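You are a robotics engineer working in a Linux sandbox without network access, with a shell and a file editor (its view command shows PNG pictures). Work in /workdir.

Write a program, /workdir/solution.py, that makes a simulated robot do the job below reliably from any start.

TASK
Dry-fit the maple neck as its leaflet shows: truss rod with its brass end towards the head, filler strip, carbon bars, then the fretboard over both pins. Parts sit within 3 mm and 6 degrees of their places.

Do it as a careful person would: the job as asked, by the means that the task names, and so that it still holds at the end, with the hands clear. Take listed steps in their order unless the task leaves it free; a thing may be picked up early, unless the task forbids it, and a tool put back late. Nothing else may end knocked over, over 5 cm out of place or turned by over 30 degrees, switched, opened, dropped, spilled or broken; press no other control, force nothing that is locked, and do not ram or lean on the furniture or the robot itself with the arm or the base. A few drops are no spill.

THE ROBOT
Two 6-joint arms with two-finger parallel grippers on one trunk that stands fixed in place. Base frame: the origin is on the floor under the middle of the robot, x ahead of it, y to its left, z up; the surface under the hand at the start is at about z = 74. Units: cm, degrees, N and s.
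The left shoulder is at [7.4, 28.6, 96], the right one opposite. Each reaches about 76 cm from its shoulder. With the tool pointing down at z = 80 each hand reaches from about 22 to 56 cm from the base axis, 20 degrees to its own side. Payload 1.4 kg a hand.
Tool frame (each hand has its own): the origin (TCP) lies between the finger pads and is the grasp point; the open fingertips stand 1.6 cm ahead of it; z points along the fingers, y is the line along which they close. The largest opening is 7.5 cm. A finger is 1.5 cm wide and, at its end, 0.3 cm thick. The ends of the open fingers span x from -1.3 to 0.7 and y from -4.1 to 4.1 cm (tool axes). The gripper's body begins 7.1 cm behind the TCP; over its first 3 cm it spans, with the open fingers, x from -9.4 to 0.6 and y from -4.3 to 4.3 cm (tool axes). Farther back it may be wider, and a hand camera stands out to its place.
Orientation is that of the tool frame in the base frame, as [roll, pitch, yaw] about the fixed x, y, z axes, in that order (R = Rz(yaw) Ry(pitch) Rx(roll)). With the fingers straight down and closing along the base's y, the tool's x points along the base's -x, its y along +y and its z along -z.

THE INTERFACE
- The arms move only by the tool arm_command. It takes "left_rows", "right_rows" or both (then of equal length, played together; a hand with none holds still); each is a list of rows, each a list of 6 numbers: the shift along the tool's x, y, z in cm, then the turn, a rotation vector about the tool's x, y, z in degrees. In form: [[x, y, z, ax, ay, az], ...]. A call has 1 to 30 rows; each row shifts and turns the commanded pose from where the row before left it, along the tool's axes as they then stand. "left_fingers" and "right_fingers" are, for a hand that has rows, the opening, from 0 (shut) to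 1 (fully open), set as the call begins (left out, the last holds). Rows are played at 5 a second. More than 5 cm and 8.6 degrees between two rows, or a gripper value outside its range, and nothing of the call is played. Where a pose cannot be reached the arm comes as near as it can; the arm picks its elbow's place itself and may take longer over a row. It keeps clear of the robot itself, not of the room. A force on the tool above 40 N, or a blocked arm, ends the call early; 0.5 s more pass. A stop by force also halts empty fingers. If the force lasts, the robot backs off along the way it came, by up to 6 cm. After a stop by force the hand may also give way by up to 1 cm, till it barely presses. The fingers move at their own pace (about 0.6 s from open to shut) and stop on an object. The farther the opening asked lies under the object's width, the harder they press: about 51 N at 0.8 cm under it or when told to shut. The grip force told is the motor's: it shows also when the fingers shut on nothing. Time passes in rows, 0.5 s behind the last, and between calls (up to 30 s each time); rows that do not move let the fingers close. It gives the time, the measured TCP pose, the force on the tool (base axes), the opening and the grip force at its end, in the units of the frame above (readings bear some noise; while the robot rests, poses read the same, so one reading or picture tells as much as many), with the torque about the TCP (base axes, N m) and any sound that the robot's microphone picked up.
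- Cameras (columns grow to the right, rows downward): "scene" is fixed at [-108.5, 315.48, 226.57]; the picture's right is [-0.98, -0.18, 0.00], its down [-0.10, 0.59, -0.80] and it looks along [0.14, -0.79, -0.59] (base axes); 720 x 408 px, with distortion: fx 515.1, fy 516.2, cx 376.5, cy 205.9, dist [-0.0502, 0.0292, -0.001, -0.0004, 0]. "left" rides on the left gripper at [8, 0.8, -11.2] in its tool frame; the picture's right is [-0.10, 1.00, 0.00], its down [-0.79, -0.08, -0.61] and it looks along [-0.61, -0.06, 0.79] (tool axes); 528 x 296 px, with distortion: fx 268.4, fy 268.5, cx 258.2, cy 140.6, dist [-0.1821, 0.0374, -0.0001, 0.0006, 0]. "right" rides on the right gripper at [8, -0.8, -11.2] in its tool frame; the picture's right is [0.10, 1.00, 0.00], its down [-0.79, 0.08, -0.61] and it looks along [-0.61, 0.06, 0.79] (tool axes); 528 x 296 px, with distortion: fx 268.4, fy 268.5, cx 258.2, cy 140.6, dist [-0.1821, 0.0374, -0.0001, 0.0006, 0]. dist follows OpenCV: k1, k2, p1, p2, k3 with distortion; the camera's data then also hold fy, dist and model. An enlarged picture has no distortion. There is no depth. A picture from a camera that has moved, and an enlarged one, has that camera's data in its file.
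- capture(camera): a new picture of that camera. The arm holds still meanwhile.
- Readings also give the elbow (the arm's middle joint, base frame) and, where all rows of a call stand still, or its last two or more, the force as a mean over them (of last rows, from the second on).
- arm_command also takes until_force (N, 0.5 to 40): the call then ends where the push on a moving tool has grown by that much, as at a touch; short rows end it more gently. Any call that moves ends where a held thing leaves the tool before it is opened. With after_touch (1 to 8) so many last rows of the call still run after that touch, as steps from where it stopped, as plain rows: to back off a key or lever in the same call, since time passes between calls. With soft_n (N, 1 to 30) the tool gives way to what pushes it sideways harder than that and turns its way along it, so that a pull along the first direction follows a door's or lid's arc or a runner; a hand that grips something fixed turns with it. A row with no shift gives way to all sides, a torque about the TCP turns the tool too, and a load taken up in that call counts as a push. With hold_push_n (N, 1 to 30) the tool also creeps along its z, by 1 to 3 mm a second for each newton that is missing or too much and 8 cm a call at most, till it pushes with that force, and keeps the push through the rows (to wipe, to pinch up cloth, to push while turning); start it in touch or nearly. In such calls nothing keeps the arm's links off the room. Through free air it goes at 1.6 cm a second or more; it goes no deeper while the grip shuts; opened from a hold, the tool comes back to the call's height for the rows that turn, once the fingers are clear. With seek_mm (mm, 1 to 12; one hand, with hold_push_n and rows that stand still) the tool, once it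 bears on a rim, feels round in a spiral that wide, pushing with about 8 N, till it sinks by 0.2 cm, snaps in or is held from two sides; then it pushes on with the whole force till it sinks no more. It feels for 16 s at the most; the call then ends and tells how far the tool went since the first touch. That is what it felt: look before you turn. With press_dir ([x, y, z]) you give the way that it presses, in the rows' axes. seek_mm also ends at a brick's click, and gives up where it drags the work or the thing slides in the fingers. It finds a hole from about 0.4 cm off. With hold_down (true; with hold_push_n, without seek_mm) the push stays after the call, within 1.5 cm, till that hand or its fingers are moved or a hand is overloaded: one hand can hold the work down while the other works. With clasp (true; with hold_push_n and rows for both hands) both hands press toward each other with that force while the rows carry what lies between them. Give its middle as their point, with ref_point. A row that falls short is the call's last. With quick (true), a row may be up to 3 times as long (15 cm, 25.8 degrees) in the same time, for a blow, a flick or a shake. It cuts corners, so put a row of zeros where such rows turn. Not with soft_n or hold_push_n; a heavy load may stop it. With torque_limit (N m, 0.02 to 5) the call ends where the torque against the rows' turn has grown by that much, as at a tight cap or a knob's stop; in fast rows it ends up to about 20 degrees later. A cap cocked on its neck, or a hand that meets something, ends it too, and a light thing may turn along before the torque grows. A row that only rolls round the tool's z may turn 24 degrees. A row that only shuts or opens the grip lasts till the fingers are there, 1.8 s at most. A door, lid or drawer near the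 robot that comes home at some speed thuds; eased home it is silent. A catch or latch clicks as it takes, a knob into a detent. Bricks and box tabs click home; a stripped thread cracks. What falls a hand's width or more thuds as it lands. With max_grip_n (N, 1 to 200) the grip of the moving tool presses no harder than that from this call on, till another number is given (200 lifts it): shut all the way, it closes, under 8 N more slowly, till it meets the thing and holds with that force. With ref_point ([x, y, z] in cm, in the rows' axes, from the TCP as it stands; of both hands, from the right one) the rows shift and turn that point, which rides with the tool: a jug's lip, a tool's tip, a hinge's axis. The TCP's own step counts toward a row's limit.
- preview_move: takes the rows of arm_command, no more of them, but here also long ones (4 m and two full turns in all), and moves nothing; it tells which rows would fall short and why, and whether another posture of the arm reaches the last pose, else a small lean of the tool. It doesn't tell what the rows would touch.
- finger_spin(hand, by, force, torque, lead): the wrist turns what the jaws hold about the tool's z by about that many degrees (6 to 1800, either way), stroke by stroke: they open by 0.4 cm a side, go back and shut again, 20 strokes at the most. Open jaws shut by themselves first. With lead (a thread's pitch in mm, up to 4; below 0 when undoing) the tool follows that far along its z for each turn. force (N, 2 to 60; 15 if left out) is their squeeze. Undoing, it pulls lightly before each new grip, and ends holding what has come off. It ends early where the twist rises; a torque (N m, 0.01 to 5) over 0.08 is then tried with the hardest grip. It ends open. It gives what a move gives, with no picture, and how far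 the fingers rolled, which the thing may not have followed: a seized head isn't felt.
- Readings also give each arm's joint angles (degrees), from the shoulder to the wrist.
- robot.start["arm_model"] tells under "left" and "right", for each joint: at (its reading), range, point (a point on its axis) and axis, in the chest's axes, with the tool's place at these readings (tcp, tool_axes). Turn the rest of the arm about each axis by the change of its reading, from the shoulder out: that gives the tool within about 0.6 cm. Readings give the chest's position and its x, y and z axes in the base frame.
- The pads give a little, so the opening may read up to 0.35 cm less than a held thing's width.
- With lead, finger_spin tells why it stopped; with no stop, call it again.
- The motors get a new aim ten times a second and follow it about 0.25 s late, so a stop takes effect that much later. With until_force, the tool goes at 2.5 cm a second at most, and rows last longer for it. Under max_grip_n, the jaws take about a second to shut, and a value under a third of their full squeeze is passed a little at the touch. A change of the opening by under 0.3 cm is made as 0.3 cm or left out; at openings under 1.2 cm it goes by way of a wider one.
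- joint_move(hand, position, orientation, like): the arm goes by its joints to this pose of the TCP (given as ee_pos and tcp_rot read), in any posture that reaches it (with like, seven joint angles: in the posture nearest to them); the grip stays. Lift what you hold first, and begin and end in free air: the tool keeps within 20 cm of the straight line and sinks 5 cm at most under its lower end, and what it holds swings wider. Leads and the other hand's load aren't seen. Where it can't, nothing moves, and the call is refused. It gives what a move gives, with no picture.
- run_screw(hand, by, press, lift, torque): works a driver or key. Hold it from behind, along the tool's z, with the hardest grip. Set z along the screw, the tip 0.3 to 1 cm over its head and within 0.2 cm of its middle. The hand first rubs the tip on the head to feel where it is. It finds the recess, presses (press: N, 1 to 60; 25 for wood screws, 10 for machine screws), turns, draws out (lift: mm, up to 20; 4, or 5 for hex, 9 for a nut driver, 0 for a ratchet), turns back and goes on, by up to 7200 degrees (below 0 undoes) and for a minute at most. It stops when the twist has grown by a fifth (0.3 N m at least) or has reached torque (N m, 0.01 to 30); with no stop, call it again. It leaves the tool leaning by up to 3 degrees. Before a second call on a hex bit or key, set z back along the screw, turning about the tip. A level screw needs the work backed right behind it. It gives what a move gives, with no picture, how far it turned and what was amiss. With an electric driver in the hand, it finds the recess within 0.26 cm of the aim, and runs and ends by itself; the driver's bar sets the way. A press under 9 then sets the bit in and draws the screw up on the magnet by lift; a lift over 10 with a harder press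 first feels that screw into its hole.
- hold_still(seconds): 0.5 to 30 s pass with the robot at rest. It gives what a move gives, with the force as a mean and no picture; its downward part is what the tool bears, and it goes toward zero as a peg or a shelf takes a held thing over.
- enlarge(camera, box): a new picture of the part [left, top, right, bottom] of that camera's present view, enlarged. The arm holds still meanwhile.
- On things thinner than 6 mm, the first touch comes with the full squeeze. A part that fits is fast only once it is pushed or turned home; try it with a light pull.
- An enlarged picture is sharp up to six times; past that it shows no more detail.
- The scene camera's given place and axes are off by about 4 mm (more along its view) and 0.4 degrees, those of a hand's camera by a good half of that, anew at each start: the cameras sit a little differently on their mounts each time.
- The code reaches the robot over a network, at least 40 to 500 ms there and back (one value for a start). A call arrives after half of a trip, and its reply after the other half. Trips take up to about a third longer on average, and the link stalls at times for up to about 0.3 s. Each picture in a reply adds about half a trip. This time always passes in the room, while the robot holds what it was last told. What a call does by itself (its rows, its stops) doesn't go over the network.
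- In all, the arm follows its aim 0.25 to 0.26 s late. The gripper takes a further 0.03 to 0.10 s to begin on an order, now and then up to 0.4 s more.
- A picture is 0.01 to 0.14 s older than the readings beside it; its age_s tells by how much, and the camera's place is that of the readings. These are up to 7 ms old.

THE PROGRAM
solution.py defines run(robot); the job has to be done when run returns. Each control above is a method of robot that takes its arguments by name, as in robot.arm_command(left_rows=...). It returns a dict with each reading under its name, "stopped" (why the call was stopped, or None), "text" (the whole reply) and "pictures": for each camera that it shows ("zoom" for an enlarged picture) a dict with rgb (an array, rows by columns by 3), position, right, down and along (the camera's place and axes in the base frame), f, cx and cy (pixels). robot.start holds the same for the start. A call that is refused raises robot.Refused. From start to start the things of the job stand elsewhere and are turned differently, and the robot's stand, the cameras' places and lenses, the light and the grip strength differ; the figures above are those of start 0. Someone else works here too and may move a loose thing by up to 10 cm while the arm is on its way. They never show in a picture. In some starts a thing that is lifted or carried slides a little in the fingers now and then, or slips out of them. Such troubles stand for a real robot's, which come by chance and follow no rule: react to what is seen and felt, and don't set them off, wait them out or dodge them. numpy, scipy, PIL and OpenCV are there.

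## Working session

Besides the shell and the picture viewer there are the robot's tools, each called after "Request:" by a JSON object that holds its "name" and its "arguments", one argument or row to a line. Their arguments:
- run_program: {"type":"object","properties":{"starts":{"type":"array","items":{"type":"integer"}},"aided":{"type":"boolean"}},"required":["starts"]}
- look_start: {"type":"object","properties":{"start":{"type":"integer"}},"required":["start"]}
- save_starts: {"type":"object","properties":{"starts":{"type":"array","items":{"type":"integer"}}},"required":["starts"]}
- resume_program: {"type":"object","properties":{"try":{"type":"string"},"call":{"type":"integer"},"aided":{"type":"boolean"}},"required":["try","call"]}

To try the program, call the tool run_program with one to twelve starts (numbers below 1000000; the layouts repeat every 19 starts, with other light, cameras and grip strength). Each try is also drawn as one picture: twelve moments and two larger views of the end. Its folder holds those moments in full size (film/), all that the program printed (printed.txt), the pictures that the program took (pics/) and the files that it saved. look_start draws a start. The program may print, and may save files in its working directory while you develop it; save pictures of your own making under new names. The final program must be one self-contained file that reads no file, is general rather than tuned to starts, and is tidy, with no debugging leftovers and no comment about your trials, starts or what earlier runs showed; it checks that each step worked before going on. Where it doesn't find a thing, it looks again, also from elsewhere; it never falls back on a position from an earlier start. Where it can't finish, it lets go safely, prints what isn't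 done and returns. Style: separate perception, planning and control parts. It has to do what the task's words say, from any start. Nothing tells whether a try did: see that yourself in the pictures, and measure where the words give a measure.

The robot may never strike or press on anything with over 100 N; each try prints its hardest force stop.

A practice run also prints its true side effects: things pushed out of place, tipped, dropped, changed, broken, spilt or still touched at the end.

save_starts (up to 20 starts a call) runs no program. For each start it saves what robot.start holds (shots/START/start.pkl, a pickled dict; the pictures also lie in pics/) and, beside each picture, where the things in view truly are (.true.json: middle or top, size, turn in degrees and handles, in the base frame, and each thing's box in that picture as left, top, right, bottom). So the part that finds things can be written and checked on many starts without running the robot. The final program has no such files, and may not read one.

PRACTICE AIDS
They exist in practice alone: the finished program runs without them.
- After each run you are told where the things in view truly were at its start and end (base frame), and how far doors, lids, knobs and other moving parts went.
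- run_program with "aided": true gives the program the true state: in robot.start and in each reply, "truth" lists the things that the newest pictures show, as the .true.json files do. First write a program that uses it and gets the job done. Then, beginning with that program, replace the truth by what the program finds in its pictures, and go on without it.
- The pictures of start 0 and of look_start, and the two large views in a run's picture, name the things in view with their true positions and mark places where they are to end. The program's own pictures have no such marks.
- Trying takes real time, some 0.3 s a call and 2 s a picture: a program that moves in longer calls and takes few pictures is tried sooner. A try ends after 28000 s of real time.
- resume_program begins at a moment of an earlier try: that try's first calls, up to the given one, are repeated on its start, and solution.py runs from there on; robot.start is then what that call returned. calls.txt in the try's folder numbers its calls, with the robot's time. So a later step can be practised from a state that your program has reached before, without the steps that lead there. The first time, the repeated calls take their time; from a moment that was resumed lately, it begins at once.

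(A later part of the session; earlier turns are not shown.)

```bash
cd /workdir/dev; cat c7*.py c8*.py
```

```text
# ======================================================================================
# Control: moving the arms and taking pictures
# ======================================================================================

class Trouble(Exception):
    """A step did not work."""


class Driver:
    LAG = rad([0.3, 0.8, 0.42, 0.4, 0.58, 0.5])      # how far friction keeps each motor behind its command
    RUN_UP = rad([0.7, 1.0, 1.0, -1.0, 0.8, 0.8])     # a joint that always arrives this way always lags alike

    def __init__(self, robot, belief, planner):
        self.robot, self.belief, self.planner = robot, belief, planner
        self.command = {hand: belief.arms[hand].motors for hand in HANDS}
        self.goal = dict(self.command)
        self.droop = {hand: np.zeros(6) for hand in HANDS}  # what is added to the goal to get there
        self.bias = {hand: np.zeros(6) for hand in HANDS}   # how far the last precise move ended from its goal

    # ---- rows

    def play(self, hand, commands, **options):
        """Sends one row for each of these commanded postures."""
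        for first in range(0, len(commands), 30):
            postures = np.array([self.command[hand], *commands[first:first + 30]])
            poses = self.belief.arms[hand].chain.forward(postures)
            steps = inverse(poses[:-1]) @ poses[1:]
            rows = np.c_[steps[:, :3, 3], np.degrees(turn_of(steps))].tolist()
            reply = self.robot.arm_command(**{hand + "_rows": rows}, **options)
            self.belief.read(reply)
            self.command[hand] = postures[-1]
            if reply["stopped"] or "out of reach" in reply["text"]:
                self.rebase(hand, reply)
                raise Trouble(f"the {hand} arm did not finish a move: {reply['stopped'] or 'out of reach'}")
        return reply

    def rebase(self, hand, reply):
        """After a move that was cut short, the command is set to where the arm is."""
        arm = self.belief.arms[hand]
        self.command[hand] = self.goal[hand] = arm.motors
        self.droop[hand], self.bias[hand], arm.side = np.zeros((3, 6))
        self.belief.shake(hand, 0, 2)
        try:
            self.belief.read(self.robot.joint_move(hand=hand, position=reply[hand + "_ee_pos"],
                                                   orientation=reply[hand + "_tcp_rot"], like=reply[hand + "_joint angles"]))
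        except self.robot.Refused:
            pass

    def follow(self, hand, postures, speed, opening=None, give=1.8):
        """Goes through the postures at about this speed (cm/s), leading each joint by its lag and its slack.

        The tool may end this far (give) from its goal, and a little farther with a load.
        """
        if np.isnan(postures).any():
            raise Trouble(f"the {hand} arm cannot reach far enough")
        arm = self.belief.arms[hand]
        commands = [self.command[hand]]
        for goal in postures:
            way = goal - self.goal[hand]
            arm.side = np.where(np.abs(way) > rad(0.04), np.sign(way), arm.side)
            end = goal + self.droop[hand] + (self.LAG + self.belief.state[arm.slack]) * arm.side
            start = commands[-1] + 0.8 * (end - way - commands[-1])  # the lead comes first, so that all joints start together
            poses = arm.chain.forward(np.linspace(start, end, 9))
            steps = inverse(poses[:-1]) @ poses[1:]
            length = 8 * np.linalg.norm([steps[:, :3, 3], 30 * turn_of(steps)], axis=2).max()
            count = 2 + int(5 * length / speed)
            commands += list(start + np.outer(1 - np.cos(np.pi * np.arange(1, count + 1) / count), end - start) / 2)
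            self.goal[hand] = goal
        options = {} if opening is None else {hand + "_fingers": opening / FULL_GAP}
        reply = self.play(hand, commands[1:] + commands[-1:], **options)
        short = inverse(arm.chain.forward(arm.motors)) @ arm.chain.forward(self.goal[hand])
        if max(np.linalg.norm(short[:3, 3]), 25 * np.linalg.norm(turn_of(short))) > give + bool(self.belief.held(hand)):
            self.rebase(hand, reply)
            raise Trouble(f"the {hand} arm was held back")

    def fingers(self, hand, opening):
        self.play(hand, [self.command[hand]] * 3, **{hand + "_fingers": opening / FULL_GAP})

    # ---- moves

    def travel(self, hand, joints, opening=None):
        """A move through free air; the other arm first gets out of the way if it has to."""
        route = self.planner.route(hand, joints)
        if route is None and not self.belief.held(other(hand)):
            self.make_way(other(hand), np.linspace(self.belief.joints(hand), joints, 6)[2:])
            route = self.planner.route(hand, joints)
        if route is None:
            raise Trouble(f"the {hand} arm has no free way")
        self.follow(hand, route, 14, opening)

    def travel_to_any(self, hand, postures):
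        """Goes to the first of these postures to which the way is free, and tells whether there was one."""
        for joints in postures[:25]:
            route = self.planner.route(hand, joints)
            if route is not None:
                self.follow(hand, route, 14, FULL_GAP)
                return True
        return False

    def make_way(self, hand, others):
        self.travel_to_any(hand, self.planner.out_of_the_way(hand, others))

    def approach(self, hand, joints, opening=None):
        """A precise move through free air, by way of a run-up. What is left of the error is made up the next time."""
        self.follow(hand, [joints - self.RUN_UP, joints], 4, opening)
        error = self.belief.joints(hand) - joints
        made_up = 0.5 * np.clip(error, -rad(1), rad(1))
        self.droop[hand] -= made_up
        self.goal[hand], self.bias[hand] = joints + made_up, error - made_up

    def lift(self, hand, height, opening=None):
        tool = self.belief.tool(hand)
        self.follow(hand, [self.planner.over(hand, tool, height)], 4, opening)

    def lift_part(self, part, height):
        """Lifts a held part; one that lies under the trunk's beam is first drawn out from there."""
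        hand, points = part.holder, apply(self.belief.pose(part), part.axis())
        tool, ahead = self.belief.tool(hand), BEAM_FRONT + 2.5 - points[:, 0].min()
        if ahead > 0 and points[:, 2].min() < BEAM.corners[:, 2].min():
            shifts = [(0, 0, 1.8), (ahead, 0, 2.2), (ahead, 0, height)]
            self.follow(hand, [self.planner.over(hand, frame(shift) @ tool, 0) for shift in shifts], 4)
        else:
            self.lift(hand, height)

    def step_by(self, hand, turns):
        """Goes through small joint turns. The arm may touch things meanwhile.

        The turns count from where each joint is; but one that was held back and is to go on keeps some of its lead.
        """
        stray, last = self.belief.joints(hand) - self.goal[hand] - self.bias[hand], turns[-1]
        pressing = (np.sign(last) == self.belief.arms[hand].side) & (stray * last < 0)
        kept = np.where(np.abs(last) < rad(0.04), stray, pressing * np.clip(stray, -rad(1.2), rad(1.2)))
        self.goal[hand] = self.goal[hand] + stray - kept
        self.follow(hand, self.goal[hand] + np.array(turns), 2.5, give=3)

    def relax(self, hand):
        """Takes the command back to where the arm is, so that it presses on nothing."""
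        self.goal[hand] = self.belief.joints(hand) - self.bias[hand]
        self.play(hand, list(np.linspace(self.command[hand], self.goal[hand] + self.droop[hand], 4)[1:]))

    # ---- pictures

    def capture(self, hand):
        return self.belief.take(hand, self.robot.capture(camera=hand)["pictures"][hand])

    def enlarge(self, hand, points):
        """A picture of the part of the view that holds these points; None if none of them is in view."""
        whole = self.belief.arms[hand].lens
        pixels = whole.project(apply(inverse(self.belief.camera(hand)), points))
        pixels = pixels[whole.contains(pixels)]
        if not len(pixels):
            return None
        low, high = pixels.min(axis=0), pixels.max(axis=0)
        size = whole.size * np.clip(((high - low + 12) / whole.size).max(), 1 / 5, 0.9)
        corner = np.clip((low + high - size) / 2, 0, whole.size - size)
        reply = self.robot.enlarge(camera=hand, box=[int(value) for value in (*corner, *(corner + size))])
        return self.belief.take(hand, reply["pictures"]["zoom"])


# ======================================================================================
# Looking round: where the neck and the parts are
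# ======================================================================================

class Scout:
    def __init__(self, belief, planner, driver, neck):
        self.belief, self.planner, self.driver, self.neck = belief, planner, driver, neck
        self.aligned = set()  # the hands whose cameras have been measured against the neck

    # ---- single pictures

    def look(self, hand, bodies=(), at=None):
        """Takes a picture, enlarged round the points at if given, and fits the neck and these bodies in it."""
        picture = self.driver.capture(hand) if at is None else self.driver.enlarge(hand, at)
        if picture is None:
            return [None] * len(bodies)
        if hand not in self.aligned:
            self.align(self.neck_guesses(hand))
        elif self.belief.observe(hand, self.neck, 0.75) == ABSENT:
            self.belief.shake(hand, 0.5, 3)
            self.belief.observe(hand, self.neck, 0.75)
        return [None if body.fitted else self.belief.observe(hand, body, 0.6) for body in bodies]

    def magnify(self, hand, body, end):
        """What an enlarged picture shows of one end of the body."""
        if self.driver.enlarge(hand, apply(self.belief.pose(body), body.end_patch(end, 8))) is None:
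            return None
        return self.belief.observe(hand, body, 0.7)

    def overlook(self, hands, targets, turn=0.0):
        """Brings one of these hands high over the targets, on the robot's side, and takes a picture. Gives that hand."""
        bearing = heading(self.belief.pose(self.neck)) - self.planner.outward() * np.pi / 2 + turn
        for hand in hands:
            postures = self.planner.viewpoints(hand, targets, [bearing], self.belief.joints(other(hand)), 34, 65)
            if self.driver.travel_to_any(hand, postures):
                self.look(hand)
                return hand
        return None

    # ---- the neck

    def find_neck(self):
        """Finds the neck in pictures from high up, and with it the first measure of each arm's errors."""
        tips = {hand: [self.belief.match(hand, self.belief.arms[hand].tips)] for hand in HANDS}
        unmeasured = self.belief.saved()
        for lean, facing in ((22, 0), (22, 35), (22, -35), (8, 0), (35, 0)):
            for hand, side in (("left", 1), ("right", -1)):
                joints = self.planner.posture(hand, frame((31, 15 * side, 101), pointing_down(rad(facing), rad(lean))))
                self.driver.travel_to_any(hand, [joints])
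                self.driver.enlarge(hand, apply(self.belief.tool(hand), self.belief.arms[hand].tips.shape.points))
                tips[hand].append(self.belief.match(hand, self.belief.arms[hand].tips))
                self.driver.capture(hand)
                tips[hand].append(self.belief.match(hand, self.belief.arms[hand].tips))
            self.align([guess for hand in HANDS for guess in self.neck_guesses(hand)])
            if self.aligned and self.confirms_neck():
                break
            self.belief.restore(unmeasured)
            self.neck.anchor, self.aligned = None, set()
        else:
            raise Trouble("the neck was not found")
        for hand in HANDS:
            best = max(filter(None, tips[hand]), key=lambda samples: samples.weights.sum())
            self.belief.absorb(hand, self.belief.arms[hand].tips, best)

    def neck_guesses(self, hand):
        """Places all over the hand's last picture at which the neck's edges fit."""
        picture, camera, hidden = self.belief.arms[hand].picture, self.belief.camera(hand), self.belief.hider(hand)
        view, guesses = TopView(TABLE_Z + NECK_HEIGHT), []
        view.add(picture, camera, hidden)
        for pose in candidates(view, "neck"):
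            for turned, along in itertools.product((pose, reversed_pose(pose)), np.arange(-12, 13, 3)):
                guess = turned @ frame(along * X_AXIS)
                sight = np.r_[0.06 * (inverse(guess) @ camera)[:3, 3], 0, 0, 0]  # its distance is in doubt too
                doubt = np.diag(np.r_[1.2, 0.15, 0.3, rad([3, 3, 1])] ** 2) + np.outer(sight, sight)
                samples = fit_shape(picture, self.neck.shape, inverse(camera) @ guess, doubt, hidden)[1]
                if samples is not None and samples.quality > 0.86 and samples.end_quality > 0.6:
                    guesses.append((hand, guess, samples))
        return guesses

    def align(self, guesses):
        """Takes in the best guess of each hand that agrees with what is known of the neck."""
        for hand, guess, samples in sorted(guesses, key=lambda item: -item[2].evidence):
            if self.neck.anchor is None:
                self.belief.put(self.neck, guess, (5, 3, 0.03, 0.02, 0.02, 6))
            near = inverse(self.belief.pose(self.neck)) @ guess
            if hand not in self.aligned and near[0, 0] > 0.95 and np.hypot(*near[:2, 3]) < 10:
                self.belief.absorb(hand, self.neck, samples)
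                self.aligned.add(hand)

    def confirms_neck(self):
        """Whether both hands' cameras find the neck, and both of its ends hold up in enlarged pictures."""
        def stretch(end):
            return apply(self.belief.pose(self.neck), [(end * x, 0, 0) for x in (17, 24, 5)])

        left_end = np.sign(self.belief.pose(self.neck)[1, 0])
        for hand, end in zip(HANDS, (left_end, -left_end)):
            for turn in rad([0, 30, -30]):
                if hand not in self.aligned:
                    self.overlook([hand], stretch(end), turn)
        if len(self.aligned) < 2:
            return False
        for hands, end in zip((HANDS, HANDS[::-1]), (left_end, -left_end)):
            if not any(self.magnify(hand, self.neck, end) == WHOLE for hand in hands):
                hand = self.overlook(hands, stretch(end))
                if hand is None or self.magnify(hand, self.neck, end) != WHOLE:
                    return False
        return True

    # ---- the parts

    def find(self, part):
        """Looks for the part, from several places if need be."""
        usual = 11 if part.kind == "board" else -16
        for outward, turn in ((usual, 0), (usual + 6, 25), (usual - 6, -25), (0, 0)):
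            if self.identify(self.survey(outward, rad(turn)), part):
                return
        raise Trouble(f"the {part.name} was not found")

    def survey(self, outward, turn):
        """A view from above of the table this far outward of the neck, from two places."""
        view, neck = TopView(TABLE_Z + REST_HEIGHT + 0.6), self.belief.pose(self.neck)
        y, posted = self.planner.outward() * outward, []
        stretches = [apply(neck, [(x, y, -1.5) for x in xs]) for xs in ((-8, -14, -22, 2), (14, 20, 27, 4))]
        for hands, targets in zip((HANDS, HANDS[::-1]), sorted(stretches, key=lambda points: -points[0, 1])):
            posted.append(self.overlook(hands, targets, turn))
            if posted[-1]:
                view.add(self.belief.arms[posted[-1]].picture, self.belief.camera(posted[-1]), self.belief.hider(posted[-1]))
        for hand in HANDS:
            if hand not in posted:
                self.look(hand)
        return view

    def identify(self, view, part):
        """Takes the best candidate in the view that enlarged pictures of its ends bear out, if any."""
        neck, rated = self.belief.pose(self.neck), []
        taken = [neck @ frame(y * Y_AXIS) for y in (-4.5, -3, -1.5, 0, 1.5, 3, 4.5)]
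        taken += [self.belief.pose(body) for body in self.belief.bodies if body is not part and body.anchor is not None]
        doubt = (0.6, 0.3, 0.03, 0.5, 0.05, 1.0)
        for pose in candidates(view, part.kind, neck[:3, 0]):
            if not any(overlap(pose, pose_taken, part.length) for pose_taken in taken):
                pose[2, 3] = TABLE_Z + REST_HEIGHT + part.height
                self.belief.put(part, pose, doubt)
                matches = [(hand, self.belief.match(hand, part)) for hand in HANDS]
                matches = [(hand, samples) for hand, samples in matches if samples is not None and samples.quality > 0.6]
                if matches:
                    best = max(matches, key=lambda match: match[1].evidence)
                    rated.append((sum(samples.evidence for _, samples in matches), pose, *best))
        say('candidates', [(round(score, 1), pose[:2, 3].round(1)) for score, pose, *_ in rated])
        before = self.belief.saved()
        for _, pose, best_hand, samples in sorted(rated, key=lambda item: -item[0])[:3]:
            self.belief.put(part, pose, doubt)
            self.belief.absorb(best_hand, part, samples)
            ends = [{self.magnify(hand, part, end) for hand in HANDS} - {None, SIDES} for end in (-1, 1)]
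            say('ends', ends)
            if any(ends) and all(WHOLE in verdicts for verdicts in ends if verdicts):
                return True
            self.belief.restore(before)
        part.anchor = None
        return False

    def shows_brass(self, hand, rod, end):
        """Whether the hand's last picture shows brass beyond the steel at this end of the rod."""
        picture = self.belief.arms[hand].picture
        x, z = grid(SLEEVE_X + end * (NUT_X - SLEEVE_X + np.linspace(-0.6, 0.6, 5)), np.linspace(-0.8, -0.1, 8))
        points = np.c_[x, 0 * x, z] + np.array([-2.5, 0, 2.5])[:, None, None] * Y_AXIS
        pixels = picture.project(apply(inverse(self.belief.camera(hand)) @ self.belief.pose(rod), points))
        yellow = np.percentile(np.log(picture.colours(pixels) + 10) @ YELLOWER, 70, axis=1)
        say('brass', end, yellow)
        return yellow[1] > yellow[[0, 2]].min() + 0.3

    def lies_flush(self, hand, strip):
        """Whether the hand's last picture shows both rims of the strip's channel: a strip that stands out hides one."""
        samples = self.belief.match(hand, self.neck)
        if samples is None:
            return True
        aside = samples.shape.points[samples.index, 1] - strip.seat[1]
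        rims = [samples.matched(samples.long & (np.abs(side * aside - 0.33) < 0.1)) for side in (-1, 1)]
        say('rims', rims)
        return not any(rim < 0.6 for rim in rims)
```

```bash
cd /workdir/dev; cat c9*.py
```

```text
# ======================================================================================
# The job: one hand works on a part while the other hand's camera watches one of its ends
# ======================================================================================

class Handling:
    def __init__(self, scout, part, hand):
        self.scout, self.belief, self.planner, self.driver = scout, scout.belief, scout.planner, scout.driver
        self.neck, self.part, self.hand, self.watcher = scout.neck, part, hand, other(hand)
        self.end = 1  # the sign of the part's x at the watched end

    def face(self, pose):
        """Chooses the end that the watcher can reach best when the part has this pose."""
        shoulder = self.belief.arms[self.watcher].chain.points[0]
        self.end = int(np.sign(apply(inverse(pose), shoulder + 20 * X_AXIS)[0]))

    def post(self, hand, pose, end, others):
        """Brings this hand's camera to where it sees one end of the part aslant."""
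        targets = apply(pose, end * (self.part.length / 2 - np.array([[1], [-2], [-5], [6], [11]])) * X_AXIS)
        bearings = heading(pose) + (end < 0) * np.pi + rad([70, -70])
        elevation = 50 if self.part.kind == "board" else 40
        return self.driver.travel_to_any(hand, self.planner.viewpoints(hand, targets, bearings, others, 23, elevation))

    def watch(self, hand, end, span):
        """An enlarged picture of one end of the part."""
        return self.scout.look(hand, [self.part], apply(self.belief.pose(self.part), self.part.end_patch(end, span)))[0]

    def peek(self):
        """An enlarged picture of the part at the fingers, from the working hand."""
        tool = inverse(self.belief.pose(self.part)) @ self.belief.tool(self.hand)
        points = [(tool[0, 3] + np.sign(tool[0, 0]) * x, y, 0) for x in (0, 2, 4, 5.5) for y in (-3.6, 3.6)]
        return self.scout.look(self.hand, [self.part], apply(self.belief.pose(self.part), points))[0]

    def look_closely(self):
        """Measures the part with both cameras, first widely, then closely; tells whether it was there."""
        verdicts = [self.scout.look(hand, [self.part])[0] for hand in (self.watcher, self.hand)]
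        verdicts.append(self.watch(self.watcher, self.end, 8))
        say('see', verdicts)
        return any(verdicts) and verdicts[-1] not in (ABSENT, ENDLESS)

    def check_hold(self):
        if not self.belief.in_fingers(self.hand, self.part):
            raise Trouble(f"the {self.part.name} is not in the fingers")

    def lose(self):
        self.part.anchor = None
        raise Trouble(f"the {self.part.name} is no longer where it was")


class Reaching(Handling):
    """Brings the fingers to a pose in the frame of a part that lies at rest."""

    def arrive(self, goal, opening):
        belief, planner, part, hand = self.belief, self.planner, self.part, self.hand
        over = planner.over(hand, belief.pose(part) @ goal, 6)
        self.driver.travel(hand, over, opening)
        self.face(belief.pose(part))
        self.post(self.watcher, belief.pose(part), self.end, np.array([over, planner.over(hand, belief.pose(part) @ goal, 0)]))
        belief.loosen(part, (0.3, 0.1, 0.02, 0.3, 0.03, 0.3))
        if not self.look_closely():
            self.lose()

    def reach_down(self, goal, opening, within):
        """The joints stick, so each try ends a little elsewhere; the later ones are judged more mildly."""
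        belief, part, hand = self.belief, self.part, self.hand
        for height, mildness in zip([1.5] + [0] * 7, np.linspace(0.85, 2, 8)):
            self.driver.approach(hand, self.planner.over(hand, belief.pose(part) @ goal, height), opening)
            if not self.peek():
                self.lose()
            miss = apply(inverse(belief.pose(part)) @ belief.tool(hand), TIP_Z * Z_AXIS) - apply(goal, TIP_Z * Z_AXIS)
            say('grasp miss', miss)
            if (np.abs(miss) < mildness * np.array(within)).all():
                return
        raise Trouble(f"the fingers did not get to the {part.name}")


class Swing(Reaching):
    """Pulls one side of the board nearer with the shut fingers."""

    def run(self, point, hook, swung):
        belief, part, hand, far = self.belief, self.part, self.hand, np.sign(point[1])
        self.arrive(hook, 0)
        self.reach_down(hook, 0, (0.8, 0.3, 0.25))
        gap = HOOK_GAP + far * (inverse(belief.pose(part)) @ belief.tool(hand) - hook)[1, 3]
        for gap in (gap, 0.1, 0.1):
            pull = far * (point[1] - apply(inverse(belief.pose(part)) @ swung, (*point, 0))[1])
            if pull < 0.3:
                break
            shifts = np.outer([0.5, 1], -far * (pull + gap) * belief.pose(part)[:3, 1])
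            path = self.planner.posture(hand, pose_of(np.eye(3), shifts) @ belief.tool(hand))
            self.driver.step_by(hand, path - belief.joints(hand))
            belief.put(part, swung, (0.5, 0.5, 0.03, 0.5, 0.05, 2))
            if not self.look_closely():
                self.lose()
            say('swung', pull, (inverse(swung) @ belief.pose(part))[:3, 3], np.degrees(turn_of(inverse(swung) @ belief.pose(part))))
        self.driver.lift(hand, 5)


class Pick(Reaching):
    def run(self, grip):
        belief, driver, part, hand = self.belief, self.driver, self.part, self.hand
        self.arrive(grip, FULL_GAP)
        if part.kind == "rod" and self.scout.shows_brass(self.watcher, part, self.end) != (self.end > 0):
            turned = belief.pose(part) @ turned_about(SLEEVE_X * X_AXIS, rotation(np.pi * Z_AXIS))
            belief.put(part, turned, (0.3, 0.2, 0.03, 0.5, 0.05, 0.5))
            raise Trouble("the truss rod lies the other way round")
        self.reach_down(grip, part.width + OPENING, (0.5, 0.2, 0.15 * part.height))
        driver.fingers(hand, 0)
        say('gap', belief.arms[hand].gap)
        self.check_hold()
        self.take_hold()
        self.peek()
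        driver.lift_part(part, 6)
        self.check_hold()
        belief.loosen(part, (0.1, 0.02, 0.05, 0.5, 1.0, 0.3))
        self.peek()
        self.look_closely()
        say(part.name, 'in hand', belief.arms[hand].gap, (inverse(belief.local(part)) @ inverse(grip))[:3, 3], np.degrees(turn_of(belief.local(part) @ grip)))

    def take_hold(self):
        """The part now rides with the hand; a strip is squared up between the pads."""
        belief, part = self.belief, self.part
        belief.loosen(part, (0.08, 0.3, 0.06, 4, 0.3, 2))
        belief.hand_over(part, self.hand)
        if part.kind != "board":
            closing = belief.local(part)[1]  # the tool's y in the part's axes, and the part's offset along it
            rates = np.zeros((3, len(belief.state)))
            rates[:, part.slot] = np.eye(6)[[1, 3, 5]]
            surprise = np.sign(closing[1]) * np.array([-closing[3], closing[2], -closing[0]])
            belief.learn(rates, surprise, (0.03, rad(0.4), rad(0.3)))


class Placing(Handling):
    """Sets a held part down on the neck aslant, one end first. It is steered by that end and by its middle.

    A strip's middle is where the fingers hold it.
    """

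    # How closely the leading end (x, y, z) and the middle (y, z) have to follow a step.
    ENTERING = (0.3, 0.06, 0.2, 0.1, 0.8)
    POISED = (0.06, 0.08, 0.2, 0.08, 0.3)
    SINKING = (0.1, 0.1, 0.15, 0.1, 0.1)
    ZIGZAG = np.array([1, -1, 1, -1, 1, -1, 0.5, 0])

    def __init__(self, scout, part):
        super().__init__(scout, part, part.holder)
        self.face(self.belief.pose(self.neck))
        self.lead = self.end if part.kind in ("bar", "board") else -1  # the middle channel has a wall at the heel only
        ends = (PINS if part.kind == "board" else part.axis(2))[::-self.lead]
        middle = ends.mean(axis=0) if part.kind == "board" else apply(inverse(self.belief.local(part)), TIP_Z * Z_AXIS) * X_AXIS
        self.marks = np.array([ends[0], middle, ends[1]]) - part.height * Z_AXIS
        self.released = False

    def standing(self):
        """For the underside's leading end, middle and other end: the offset from its place, and the height over the neck."""
        pose = inverse(self.belief.pose(self.neck)) @ self.belief.pose(self.part)
        return apply(pose, self.marks) - (self.marks + self.part.seat) * (1, 1, 0)

    def off(self, where):
        """The shift that is still needed to get to where: the leading end's x, y, z and the middle's y, z."""
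        return where - self.standing().ravel()[[0, 1, 2, 4, 5]]

    def slanted(self, where):
        """The part's pose when it has got to where."""
        x, _, end, y, middle = where
        pitch = (middle - end) / (self.marks[0, 0] - self.marks[1, 0])
        shift = (*self.part.seat[:2] + (x, y), middle + pitch * self.marks[1, 0])
        return self.belief.pose(self.neck) @ frame(shift, pitch * Y_AXIS) @ frame(self.part.height * Z_AXIS)

    def posture_for(self, where, height=0):
        return self.planner.over(self.hand, self.slanted(where) @ inverse(self.belief.local(self.part)), height)

    def tips_below(self):
        """How far the lowest fingertip reaches below the part's underside."""
        half = self.belief.arms[self.hand].gap / 2
        tips = apply(inverse(self.belief.local(self.part)), [(x, y, TIP_Z) for x in TIP_X for y in (-half, half)])
        return -tips[:, 2].min() - self.part.height

    def measure(self):
        self.check_hold()
        verdicts = [self.peek(), self.watch(self.watcher, self.end, 14)]
        if ABSENT in verdicts:
            self.belief.loosen(self.part, (0.8, 0.05, 0.2, 1, 3, 0.5))
            self.look_closely()
            verdicts = [self.peek(), self.watch(self.watcher, self.end, 14)]
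        say(caller(), ''.join('-' if v is None else 'nesW'[v] for v in verdicts), self.standing().ravel())
        if not any(verdicts):
            raise Trouble(f"the {self.part.name} does not show in the fingers")

    def carry(self, where):
        """Brings the part over its place, and the watcher beside it."""
        dipped = np.subtract(where, (0, 0, 1.5, 0, 0))
        postures = np.array([self.posture_for(where, 3.5), self.posture_for(where), self.posture_for(dipped)])
        self.driver.travel(self.hand, postures[0])
        self.check_hold()
        self.post(self.watcher, self.slanted(where), self.end, postures)
        self.belief.loosen(self.part, (0.3, 0.02, 0.05, 0.5, 1.0, 0.2))
        self.look_closely()

    def hover(self, where):
        for _ in range(4):
            self.driver.approach(self.hand, self.posture_for(where))
            self.measure()
            if (np.abs(self.off(where)) < (0.35, 0.35, 0.45, 0.25, 0.35)).all():
                break

    def steer(self, shift, tolerance, sways=np.zeros((1, 5))):
        """Shifts the leading end and the middle by so much, with these sways on the way."""
        points = apply(self.belief.pose(self.part), self.marks[:2])
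        onward = self.planner.small_step(self.hand, points, shift, tolerance)
        aside = [self.planner.small_step(self.hand, points, sway, tolerance, True) for sway in sways]
        self.driver.step_by(self.hand, np.outer(np.linspace(0, 1, len(sways) + 1)[1:], onward) + aside)
        self.belief.loosen(self.part, (0.08, 0.01, 0.04, 0.3, 0.4, 0.1))
        self.measure()

    def settle(self, where, tolerance, within):
        """Steers toward where till the part is within so much of it, and tells whether it got there."""
        for _ in range(4):
            if (np.abs(self.off(where)) < within).all():
                break
            self.steer(self.off(where), tolerance)
        return (np.abs(self.off(where)) < within).all()

    def withdraw(self):
        self.driver.lift(self.hand, 2.5)
        self.belief.loosen(self.part, (0.1, 0.01, 0.05, 0.3, 1.0, 0.1))
        self.measure()

    def let_go(self):
        self.driver.relax(self.hand)
        self.belief.hand_over(self.part, None)
        self.released = True
        self.driver.fingers(self.hand, min(self.belief.arms[self.hand].gap + 0.9 + 0.2 * self.part.width, FULL_GAP))
        self.driver.lift(self.hand, 6)
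        self.driver.fingers(self.hand, FULL_GAP)


class StripPlacing(Placing):
    def run(self):
        where = np.array([-0.45 * self.lead, 0, 0.65, 0, 1.0])
        self.carry(where)
        for width in (0.2, 0.3, 0.4):
            self.hover(where)
            if self.enter(where, width) and self.butt() and self.sink():
                return self.let_go()
            tell('retry', self.part.kind)
            self.withdraw()
        raise Trouble(f"the {self.part.name} did not go into its channel")

    def enter(self, where, width):
        """Dips the leading end into the channel, short of the channel's end. Swaying, it finds the gap."""
        self.settle(where - (0, 0, 0.3, 0, 0), self.ENTERING, (0.45, 0.12, 0.4, 0.15, 1))
        self.steer(self.off(where - (0, 0, 1.15, 0, 0.3)), self.ENTERING, np.outer(self.ZIGZAG, (0, width, 0, 0, 0)))
        return self.standing()[0, 2] < -0.25

    def butt(self):
        """The rod and the bars fill their channels, so they are pushed against the wall at their leading end."""
        if self.part.kind == "filler":
            return True
        where = (0.35 * self.lead, 0, -0.65, 0, self.tips_below() + 0.8)
        for _ in range(4):
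            self.steer(self.off(where) * (1, 0, 1, 1, 1), self.POISED)
            along, _, end = self.standing()[0]
            if end > -0.1 or self.lead * along > 0:
                break
        return end < -0.1

    def sink(self):
        """Lowers the strip till the fingertips stand on the neck. Its leading end stays down and guides the rest in.

        The wrist levels the strip even if the shoulder sticks, so no step is longer than that end is deep.
        """
        filler = self.part.kind == "filler"
        for leeway in np.linspace(0.11, 0.19, 9):
            deepest = self.tips_below()
            (along, _, end), (_, _, middle), (_, _, far) = self.standing()
            if end > -0.03:
                break
            down, astray = middle < min(deepest + 0.2, -0.04), filler and abs(along) > leeway
            if down and not astray and far < (0.15 if filler else -0.1):
                return True
            end_goal = np.clip(1.5 * deepest, -0.6, -0.22) if down and not astray else -0.6
            # Friction holds a strip back while the fingertips stand on the neck, so they come up to shift it.
            shift = self.off((0, 0, end_goal, 0, deepest + (0.4 if astray else -0.15)))
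            shift[:2] = shift[0] if filler else 0.12 * self.lead, 0
            shift[4] = max(shift[4], min(end + 0.15, -0.15))
            self.steer(shift, self.SINKING)
        return False

    def check(self):
        """Looks at both ends of the strip that has been let go."""
        pose = self.belief.pose(self.neck) @ frame(self.part.seat)
        self.part.fitted = True
        self.belief.put(self.part, pose, (0.1, 0.03, 0.03, 1, 0.1, 0.1))
        self.watch(self.watcher, self.end, 6)
        flush = [self.scout.lies_flush(self.watcher, self.part)]
        if self.post(self.hand, pose, -self.end, self.belief.joints(self.watcher)):
            self.scout.look(self.hand)
            self.watch(self.hand, -self.end, 6)
            flush.append(self.scout.lies_flush(self.hand, self.part))
        tell(self.part.kind, self.hand[0], 'flush', flush)
        return True


class BoardPlacing(Placing):
    ON_PIN = PIN_HEIGHT - 0.25  # an end that is lower than this has its pin in its hole

    def run(self):
        if self.tips_below() > 0.15:
            return self.set_down()
        above = np.array([0, 0, PIN_HEIGHT + 0.55, 0, PIN_HEIGHT + 0.8])
        self.carry(above)
        self.driver.approach(self.hand, self.posture_for(above, 1.2))  # the arm learns how far the load draws it down
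        for short, width in ((0.25, 0.15), (0.35, 0.25), (0.15, 0.25), (0.3, 0.35)):
            where = above - (short * self.lead, 0, 0, 0, 0)
            self.hover(where)
            if self.first_pin(where, width) and self.second_pin():
                return self.let_go()
            tell('retry board')
            self.withdraw()
        raise Trouble("the fretboard did not go over its pins")

    def first_pin(self, where, width):
        """Lowers the leading end on its pin, short of the hole. Pressed down it slides on, and swaying it finds the hole."""
        self.settle(where - (0, 0, 0.3, 0, 0), (0.07, 0.05, 0.2, 0.1, 0.6), (0.12, 0.1, 0.25, 0.2, 1))
        sways = np.outer(np.r_[self.ZIGZAG[:4], self.ZIGZAG], (0, width, 0, 0, 0))
        shift = self.off(where - (0, 0, where[2] + 0.1, 0, 0.3))
        for _ in range(3):
            self.steer(shift, (0.08, 0.06, 0.15, 0.15, 0.6), sways)
            if self.standing()[0, 2] < self.ON_PIN:
                return True
            shift = self.off(where * (0, 0, 0, 0, 0.8)) * (1, 1, 0, 1, 1) - (0, 0, 0.15, 0, 0)
        return False

    def second_pin(self):
        """Swings the board about the first pin while its other end comes down."""
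        self.settle((0, 0, 0.1, 0, 0.7), self.POISED, (1, 1, 1, 0.08, 0.4))
        for width in (0.12, 0.2):
            if self.standing()[0, 2] > self.ON_PIN:
                break
            self.steer(self.off((0, 0, -0.1, 0, -0.15)) * (0, 0, 1, 1, 1), self.SINKING, np.outer(self.ZIGZAG, (0, 0, 0, width, 0)))
            if self.standing()[:, 2].max() < self.ON_PIN:
                return True
        return False

    def set_down(self):
        """Lays the board on the neck beside its place, on one pin and overhanging, to be gripped anew."""
        y = -0.5 * self.planner.outward()
        x = 2.2 * np.sign(PINS[np.argmax(y * PINS[:, 1]), 0])
        self.carry((x, y, 1.6, y, 1.6))
        self.hover((x, y, 1.6, y, 1.6))
        for _ in range(3):
            self.steer(self.off((x, y, 0.1, y, 0.1)), self.SINKING)
            if self.standing()[1, 2] < PIN_HEIGHT:
                break
        self.let_go()

    def check(self):
        """Whether the board that has been let go lies on the neck with both pins in its holes."""
        self.belief.loosen(self.part, (0.1, 0.1, 0.2, 2, 0.5, 0.3))
        seen = self.look_closely()
        if self.post(self.hand, self.belief.pose(self.part), -self.end, self.belief.joints(self.watcher)):
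            self.scout.look(self.hand, [self.part])
            self.watch(self.hand, -self.end, 8)
        tell('left', seen, self.standing().ravel())
        return seen and np.abs(self.standing()).max() < 0.25


class Fitter:
    ATTEMPTS = 8

    def __init__(self, robot):
        self.neck = Body("neck", "neck", neck_shape(), (NECK_LENGTH, 5.35, NECK_HEIGHT))
        filler, bar = (40.6, 0.6, 0.6), (37.0, 0.5, 0.95)
        self.parts = [
            Body("truss rod", "rod", rod_shape(), (43.3, 0.62, 0.95), (1.2, 0, -0.65), 0.4),
            Body("filler strip", "filler", strip_shape(*filler), filler, (-0.08, 0, -0.05), 0.23),
            Body("first carbon bar", "bar", strip_shape(*bar), bar, (0, SIDE_CHANNEL_Y, -0.05), 0.38),
            Body("second carbon bar", "bar", strip_shape(*bar), bar, (0, -SIDE_CHANNEL_Y, -0.05), 0.38),
            Body("fretboard", "board", board_shape(), (NECK_LENGTH, 5.25, 0.6), (0, 0, 0.6), 0.52, -0.95)]
        self.belief = Belief(robot.start, [self.neck, *self.parts])
        self.planner = Planner(self.belief, self.neck)
        self.driver = Driver(robot, self.belief, self.planner)
        self.scout = Scout(self.belief, self.planner, self.driver, self.neck)
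        self.swung = False

    def fetch(self, part):
        if part.anchor is None:
            self.scout.find(part)
        if part.kind == "board" and not self.swung:
            self.swing(part)
        _, hand, grip = self.planner.choose_grip(part, self.belief.pose(part))
        if hand is None:
            part.anchor = None
            raise Trouble(f"the {part.name} is out of reach")
        say(part.name, hand, self.belief.pose(part)[:3, 3], 'grip', grip[:3, 3], np.degrees(turn_of(grip @ inverse(frame(turn=pointing_down(np.pi * (grip[0, 0] > 0)))))))
        Pick(self.scout, part, hand).run(grip)

    def swing(self, board):
        """Draws the board nearer if it lies far away."""
        point, swung = self.planner.choose_swing(board)
        hand, hook = self.planner.choose_hook(board, point) if point else (None, None)
        if hand:
            say('swing', hand, self.belief.pose(board)[:3, 3], (inverse(self.belief.pose(self.neck)) @ self.belief.pose(board))[:3, 3], swung[:3, 3])
            Swing(self.scout, board, hand).run(point, hook, swung)
            self.swung = True

    def recover(self, part):
        """After a trouble the hands get clear of the things. A part that has left the fingers has to be found anew."""
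        if part.holder and not self.belief.in_fingers(part.holder, part):
            part.holder = part.anchor = None
        for hand in HANDS:
            if self.belief.tool(hand)[2, 3] < TABLE_Z + NECK_HEIGHT + 5:
                with contextlib.suppress(Trouble):
                    if part.holder == hand:
                        self.driver.lift_part(part, 4)
                    else:
                        self.driver.fingers(hand, min(self.belief.arms[hand].gap + 1.2, FULL_GAP))
                        self.driver.lift(hand, 6)

    def fit(self, part):
        placing = None
        for _ in range(self.ATTEMPTS):
            try:
                if placing is None or not placing.released:
                    if part.holder is None:
                        self.fetch(part)
                    placing = (BoardPlacing if part.kind == "board" else StripPlacing)(self.scout, part)
                    placing.run()
                if placing.check():
                    return
                placing = None
            except Trouble as trouble:
                tell('TROUBLE', trouble)
                self.recover(part)
        raise Trouble(f"the {part.name} could not be fitted")

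    def run(self):
        self.scout.find_neck()
        for part in self.parts:
            self.fit(part)
        for hand in HANDS:
            self.driver.make_way(hand, self.belief.joints(other(hand)))


def run(robot):
    try:
        Fitter(robot).run()
    except Trouble as trouble:
        print("Not done:", trouble)
```

```bash
cd /workdir/dev; cat sol_drop.py; echo ------; cat sol_stub.py; echo ------; cat harness.py; echo ------; cat build.py final.py ed.py rp.py tr.py sh.py raw.py; ls ../runs | tail -30
```

```text
import sys; sys.path.insert(0,'/workdir/dev')
from harness import *
class Done(Exception): pass
def job(robot):
    F=Fitter(robot); F.scout.find_neck(); rng=np.random.default_rng(int(abs(robot.start['left_ee_pos'][0])*1000))
    names={'rod':'truss rod','filler':'mahogany filler strip','bar':'carbon bar','board':'slotted fretboard'}
    def truth(part):
        p=F.belief.pose(part)[:3,3]; T=[t for t in robot.last.get('truth',[]) if t['name']==names[part.kind]]
        if not T: return None
        t=min(T,key=lambda t:np.hypot(*(np.array(t['centre'][:2])-p[:2]+[.5,0]))); return t['centre'],t['yaw'],t['tilt']
    def lp(part,height):
        h=part.holder; a=truth(part); z=rng.uniform(2.5,6); F.driver.lift(h,z); F.driver.capture(h); b=truth(part); F.belief.hand_over(part,None)
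        F.driver.fingers(h,part.width+0.5); F.driver.fingers(h,FULL_GAP); F.driver.capture(h)
        tell(part.kind,a,'->',b,'->',truth(part)); F.driver.lift(h,4); raise Done
    F.driver.lift_part=lp
    for part in F.parts[:4]:
        try: F.fetch(part)
        except Done: pass
        except Trouble as e: tell('T',e); F.recover(part)
def run(robot): main(robot,job)
------
import sys; sys.path.insert(0,'/workdir/dev')
from harness import *
def job(robot):
    Fitter(robot).run()
def run(robot): main(robot,job)
if __name__=='__main__': main(Replay(sys.argv[1]+'/rec.pkl'),job,'/workdir/v/dbg')
------
import pickle,time,os,sys,traceback
import numpy as np, cv2
import core
from core import *
from dbg import *
np.set_printoptions(suppress=True,linewidth=170,precision=2)
class Rec:
    def __init__(s,robot): s.r=robot; s.start=robot.start; s.Refused=robot.Refused; s.log=[]; s.clock=0
    def __getattr__(s,n):
        def f(**k):
            r=getattr(s.r,n)(**k); s.clock=r.get('clock',s.clock); e=dict(r)
            if 'pictures' in e: e['pictures']={c:{**p,'rgb':cv2.imencode('.png',np.asarray(p['rgb']))[1]} for c,p in e['pictures'].items()}
            s.log.append((n,k,e)); s.last=r
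            if r.get('sound') or (n=='arm_command' and any(w in r['text'] for w in('sound','short','thud'))): print('   TEXT',[l for l in r['text'].split('\n') if any(w in l for w in('sound','short','thud'))])
            return r
        return f
    def save(s): pickle.dump((dict(s.start),s.log),open('rec.pkl','wb'))
def load(path):
    st,log=pickle.load(open(path,'rb'))
    for n,k,e in log:
        for p in e.get('pictures',{}).values(): p['rgb']=cv2.imdecode(p['rgb'],1)
    return st,log
class Replay:
    def __init__(s,path): s.start,s.log=load(path); s.i=0; s.Refused=ValueError; s.clock=0
    def __getattr__(s,n):
        def f(**k):
            if s.i>=len(s.log): raise SystemExit('replay over')
            m,kk,e=s.log[s.i]; s.i+=1
            if m!=n: raise SystemExit(f'replay diverged at {s.i}: {m} vs {n}')
            s.clock=e.get('clock',s.clock); s.last=e; return e
        return f
    def save(s): pass
class Dbg: n=0; cur=None; robot=None; dir='dbg'
def flush():
    c=Dbg.cur
    if c: cv2.imwrite(f'{Dbg.dir}/{c["n"]:03d}.jpg',overlay(c['p'],c['S'],1,c['t'])); print('   pic',c['t']+c['x'])
    Dbg.cur=None
def say(*a): flush(); print('[%5.1f]'%Dbg.robot.clock,*a,flush=True)
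def tell(*a): say(*a); print('[%5.1f]'%Dbg.robot.clock,*a,file=Dbg.out)
def caller():
    f=sys._getframe(2); n=[]
    while f and f.f_code.co_name not in('run','fit'): n.append(f.f_code.co_name); f=f.f_back
    return '/'.join(x for x in n[::-1] if x!='steer')
def install(robot,d='dbg'):
    Dbg.robot=robot; Dbg.dir=d; os.makedirs(d,exist_ok=True); core.say=say; core.tell=tell; core.caller=caller
    take,match,absorb,follow=Belief.take,Belief.match,Belief.absorb,Driver.follow
    def t(s,h,data):
        flush(); p=take(s,h,data); Dbg.n+=1; Dbg.cur=dict(n=Dbg.n,p=p,S=[],t=f'{Dbg.n} {h[0]} z{p.focal[0]/268:.1f}',x=''); return p
    def m(s,h,b,*a,**k):
        r=match(s,h,b,*a,**k); c=Dbg.cur
        if c and r is not None and r.picture is c['p'] and len(c['S'])<8: c['S'].append(r); c['t']+=f' {b.kind[:4]} {r.count}/{r.quality:.2f}'+(f'/{r.end_quality:.2f}' if r.end_quality>=0 and b.kind!='neck' else '')
        return r
    def ab(s,h,b,sm):
        T0=s.relative(h,b)[0]; tool=inverse(T0)@inverse(s.mount(h)); absorb(s,h,b,sm); d=inverse(T0)@s.relative(h,b)[0]
        q=np.zeros(3) if b.holder else tool[:3,3]; e=apply(d,q)-q; w=np.degrees(turn_of(d))
        if Dbg.cur and (abs(e).max()>.12 or abs(w).max()>.35): Dbg.cur['x']+=f' |{b.name.split()[-1][:4]} {e} {w}'
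    def fo(s,h,P,speed,*a,**k):
        flush(); q0=s.belief.joints(h)
        try: return follow(s,h,P,speed,*a,**k)
        finally:
            A=s.belief.arms[h]; q=s.belief.joints(h); e=A.chain.forward(q)[:3,3]-A.chain.forward(np.array(P[-1]))[:3,3]
            if hasattr(robot,'last'): print(f'   go {h[0]} {robot.clock:.0f}s #{len(robot.log)}',A.told[:3,3].round(1),'dq',np.degrees(P[-1]-q0).round(1),'eq',np.degrees(q-P[-1]).round(1),'e',e,'F',robot.last.get(h+'_ft_force'),'gap',A.gap)
    Belief.take,Belief.match,Belief.absorb,Driver.follow=t,m,ab,fo
def main(robot,fn,d='dbg'):
    r=robot if isinstance(robot,Replay) else Rec(robot); install(r,d); t=time.time(); Dbg.out=sys.stdout
    if not isinstance(robot,Replay): sys.stdout=open('log.txt','w')
    try: fn(r)
    except BaseException as e: say(traceback.format_exc()); tb=traceback.extract_tb(e.__traceback__); tell('EXC',repr(e),[(f.name,f.lineno) for f in tb[-6:]])
    flush(); r.save(); sys.stdout.flush(); sys.stdout=Dbg.out; print('real',round(time.time()-t),'sim',r.clock,'at',time.strftime('%H:%M:%S'))
------
import glob,sys
src=''.join(open(f).read() for f in sorted(glob.glob('/workdir/dev/c[0-9]*_*.py')))
open('/workdir/dev/core.py','w').write(src)
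"""Builds the self-contained solution: python3 dev/final.py [out]"""
import glob,re,sys,ast
src=''.join(open(f).read() for f in sorted(glob.glob('/workdir/dev/c[0-9]*_*.py')))
lines=[l for l in src.split('\n') if not re.match(r'\s*(say|tell)\(',l)]
src='\n'.join(lines)
assert not re.search(r'\b(say|tell|caller)\(',src)
ast.parse(src)
open(sys.argv[1] if len(sys.argv)>1 else '/workdir/solution.py','w').write(src)
print(len(lines),'lines; longest',max(map(len,lines)))
def sub(f,*pairs):
    p='/workdir/dev/'+f; s=open(p).read()
    for a,b in zip(pairs[::2],pairs[1::2]):
        assert s.count(a)==1,(f,a,s.count(a)); s=s.replace(a,b)
    open(p,'w').write(s)
def between(f,a,b,new):
    p='/workdir/dev/'+f; s=open(p).read(); assert s.count(a)==1,(f,a,s.count(a)); i=s.index(a); j=s.index(b,i+1) if b else len(s)
    open(p,'w').write(s[:i]+new+s[j:])
"""replay with a hook on tell: from rp import *; replay(run, hook, until)"""
import sys; sys.path.insert(0,'/workdir/dev')
from harness import *
def replay(run,hook,until=1e9,board=False,sayhook=None):
    r=Replay('/workdir/runs/'+run+'/rec.pkl'); F=Fitter(r); core.caller=caller
    if board: F.parts=F.parts[4:]
    def t(*a):
        if r.clock>until: raise SystemExit
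        hook(F,r,a)
    core.tell=t; core.say=(lambda *a:sayhook(F,r,a)) if sayhook else (lambda *a:None)
    try: F.run()
    except (SystemExit,Trouble) as e: print(run,'end',e)
    return F
import sys,pickle
st,log=pickle.load(open(f'/workdir/runs/{sys.argv[1]}/rec.pkl','rb'))
last={}
for i,(n,k,e) in enumerate(log):
    for t in e.get('truth',[]):
        nm=t['name']
        if not any(w in nm for w in sys.argv[2:]): continue
        key=(tuple(t['centre']),t['yaw'],t['tilt'],tuple(t['foot_top_z']))
        if key not in last.setdefault(nm,[])[-3:]: print(i+1,e.get('clock'),nm,*key)
        last[nm].append(key)
import sys,cv2; sys.path.insert(0,'/workdir/dev')
from dbg import sheet
d=sys.argv[1]; d=d if d.startswith('v/') else f'runs/{d}/dbg'
ns=[]
for a in sys.argv[2:]:
    if '-' in a: x,y=a.split('-'); ns+=list(range(int(x),int(y)+1))
    else: ns.append(int(a))
ims=[cv2.imread(f'/workdir/{d}/{n:03d}.jpg') for n in ns]
sheet([i for i in ims if i is not None],2 if len(ns)<=4 else 3,'/workdir/v/s.png')
"""raw pictures by debug number: raw.py RUN n n n"""
import sys; sys.path.insert(0,'/workdir/dev')
import pickle,cv2,numpy as np
from dbg import sheet
ims=[]
for a in sys.argv[1:]:
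    if '_' in a:
        st,log=pickle.load(open(f'/workdir/runs/{a}/rec.pkl','rb')); P=[list(e['pictures'].values())[0] for n,k,e in log if n in('capture','enlarge')]; continue
    im=cv2.imdecode(P[int(a)-1]['rgb'],1)[::-1,::-1,::-1].copy(); cv2.putText(im,a,(4,14),0,.5,(0,255,255)); ims.append(im)
sheet(ims,2 if len(ims)<=4 else 3,'/workdir/v/s.png')
019_start22
019_start23
019_start24
019_start25
019_start26
019_start27
019_start28
019_start29
019_start30
020_start31
021_start31
022_start31
023_start31
023_start32
023_start33
023_start34
023_start35
023_start36
023_start37
023_start38
023_start39
023_start40
023_start41
023_start42
024_start31
024_start33
024_start35
024_start37
024_start40
024_start42
```

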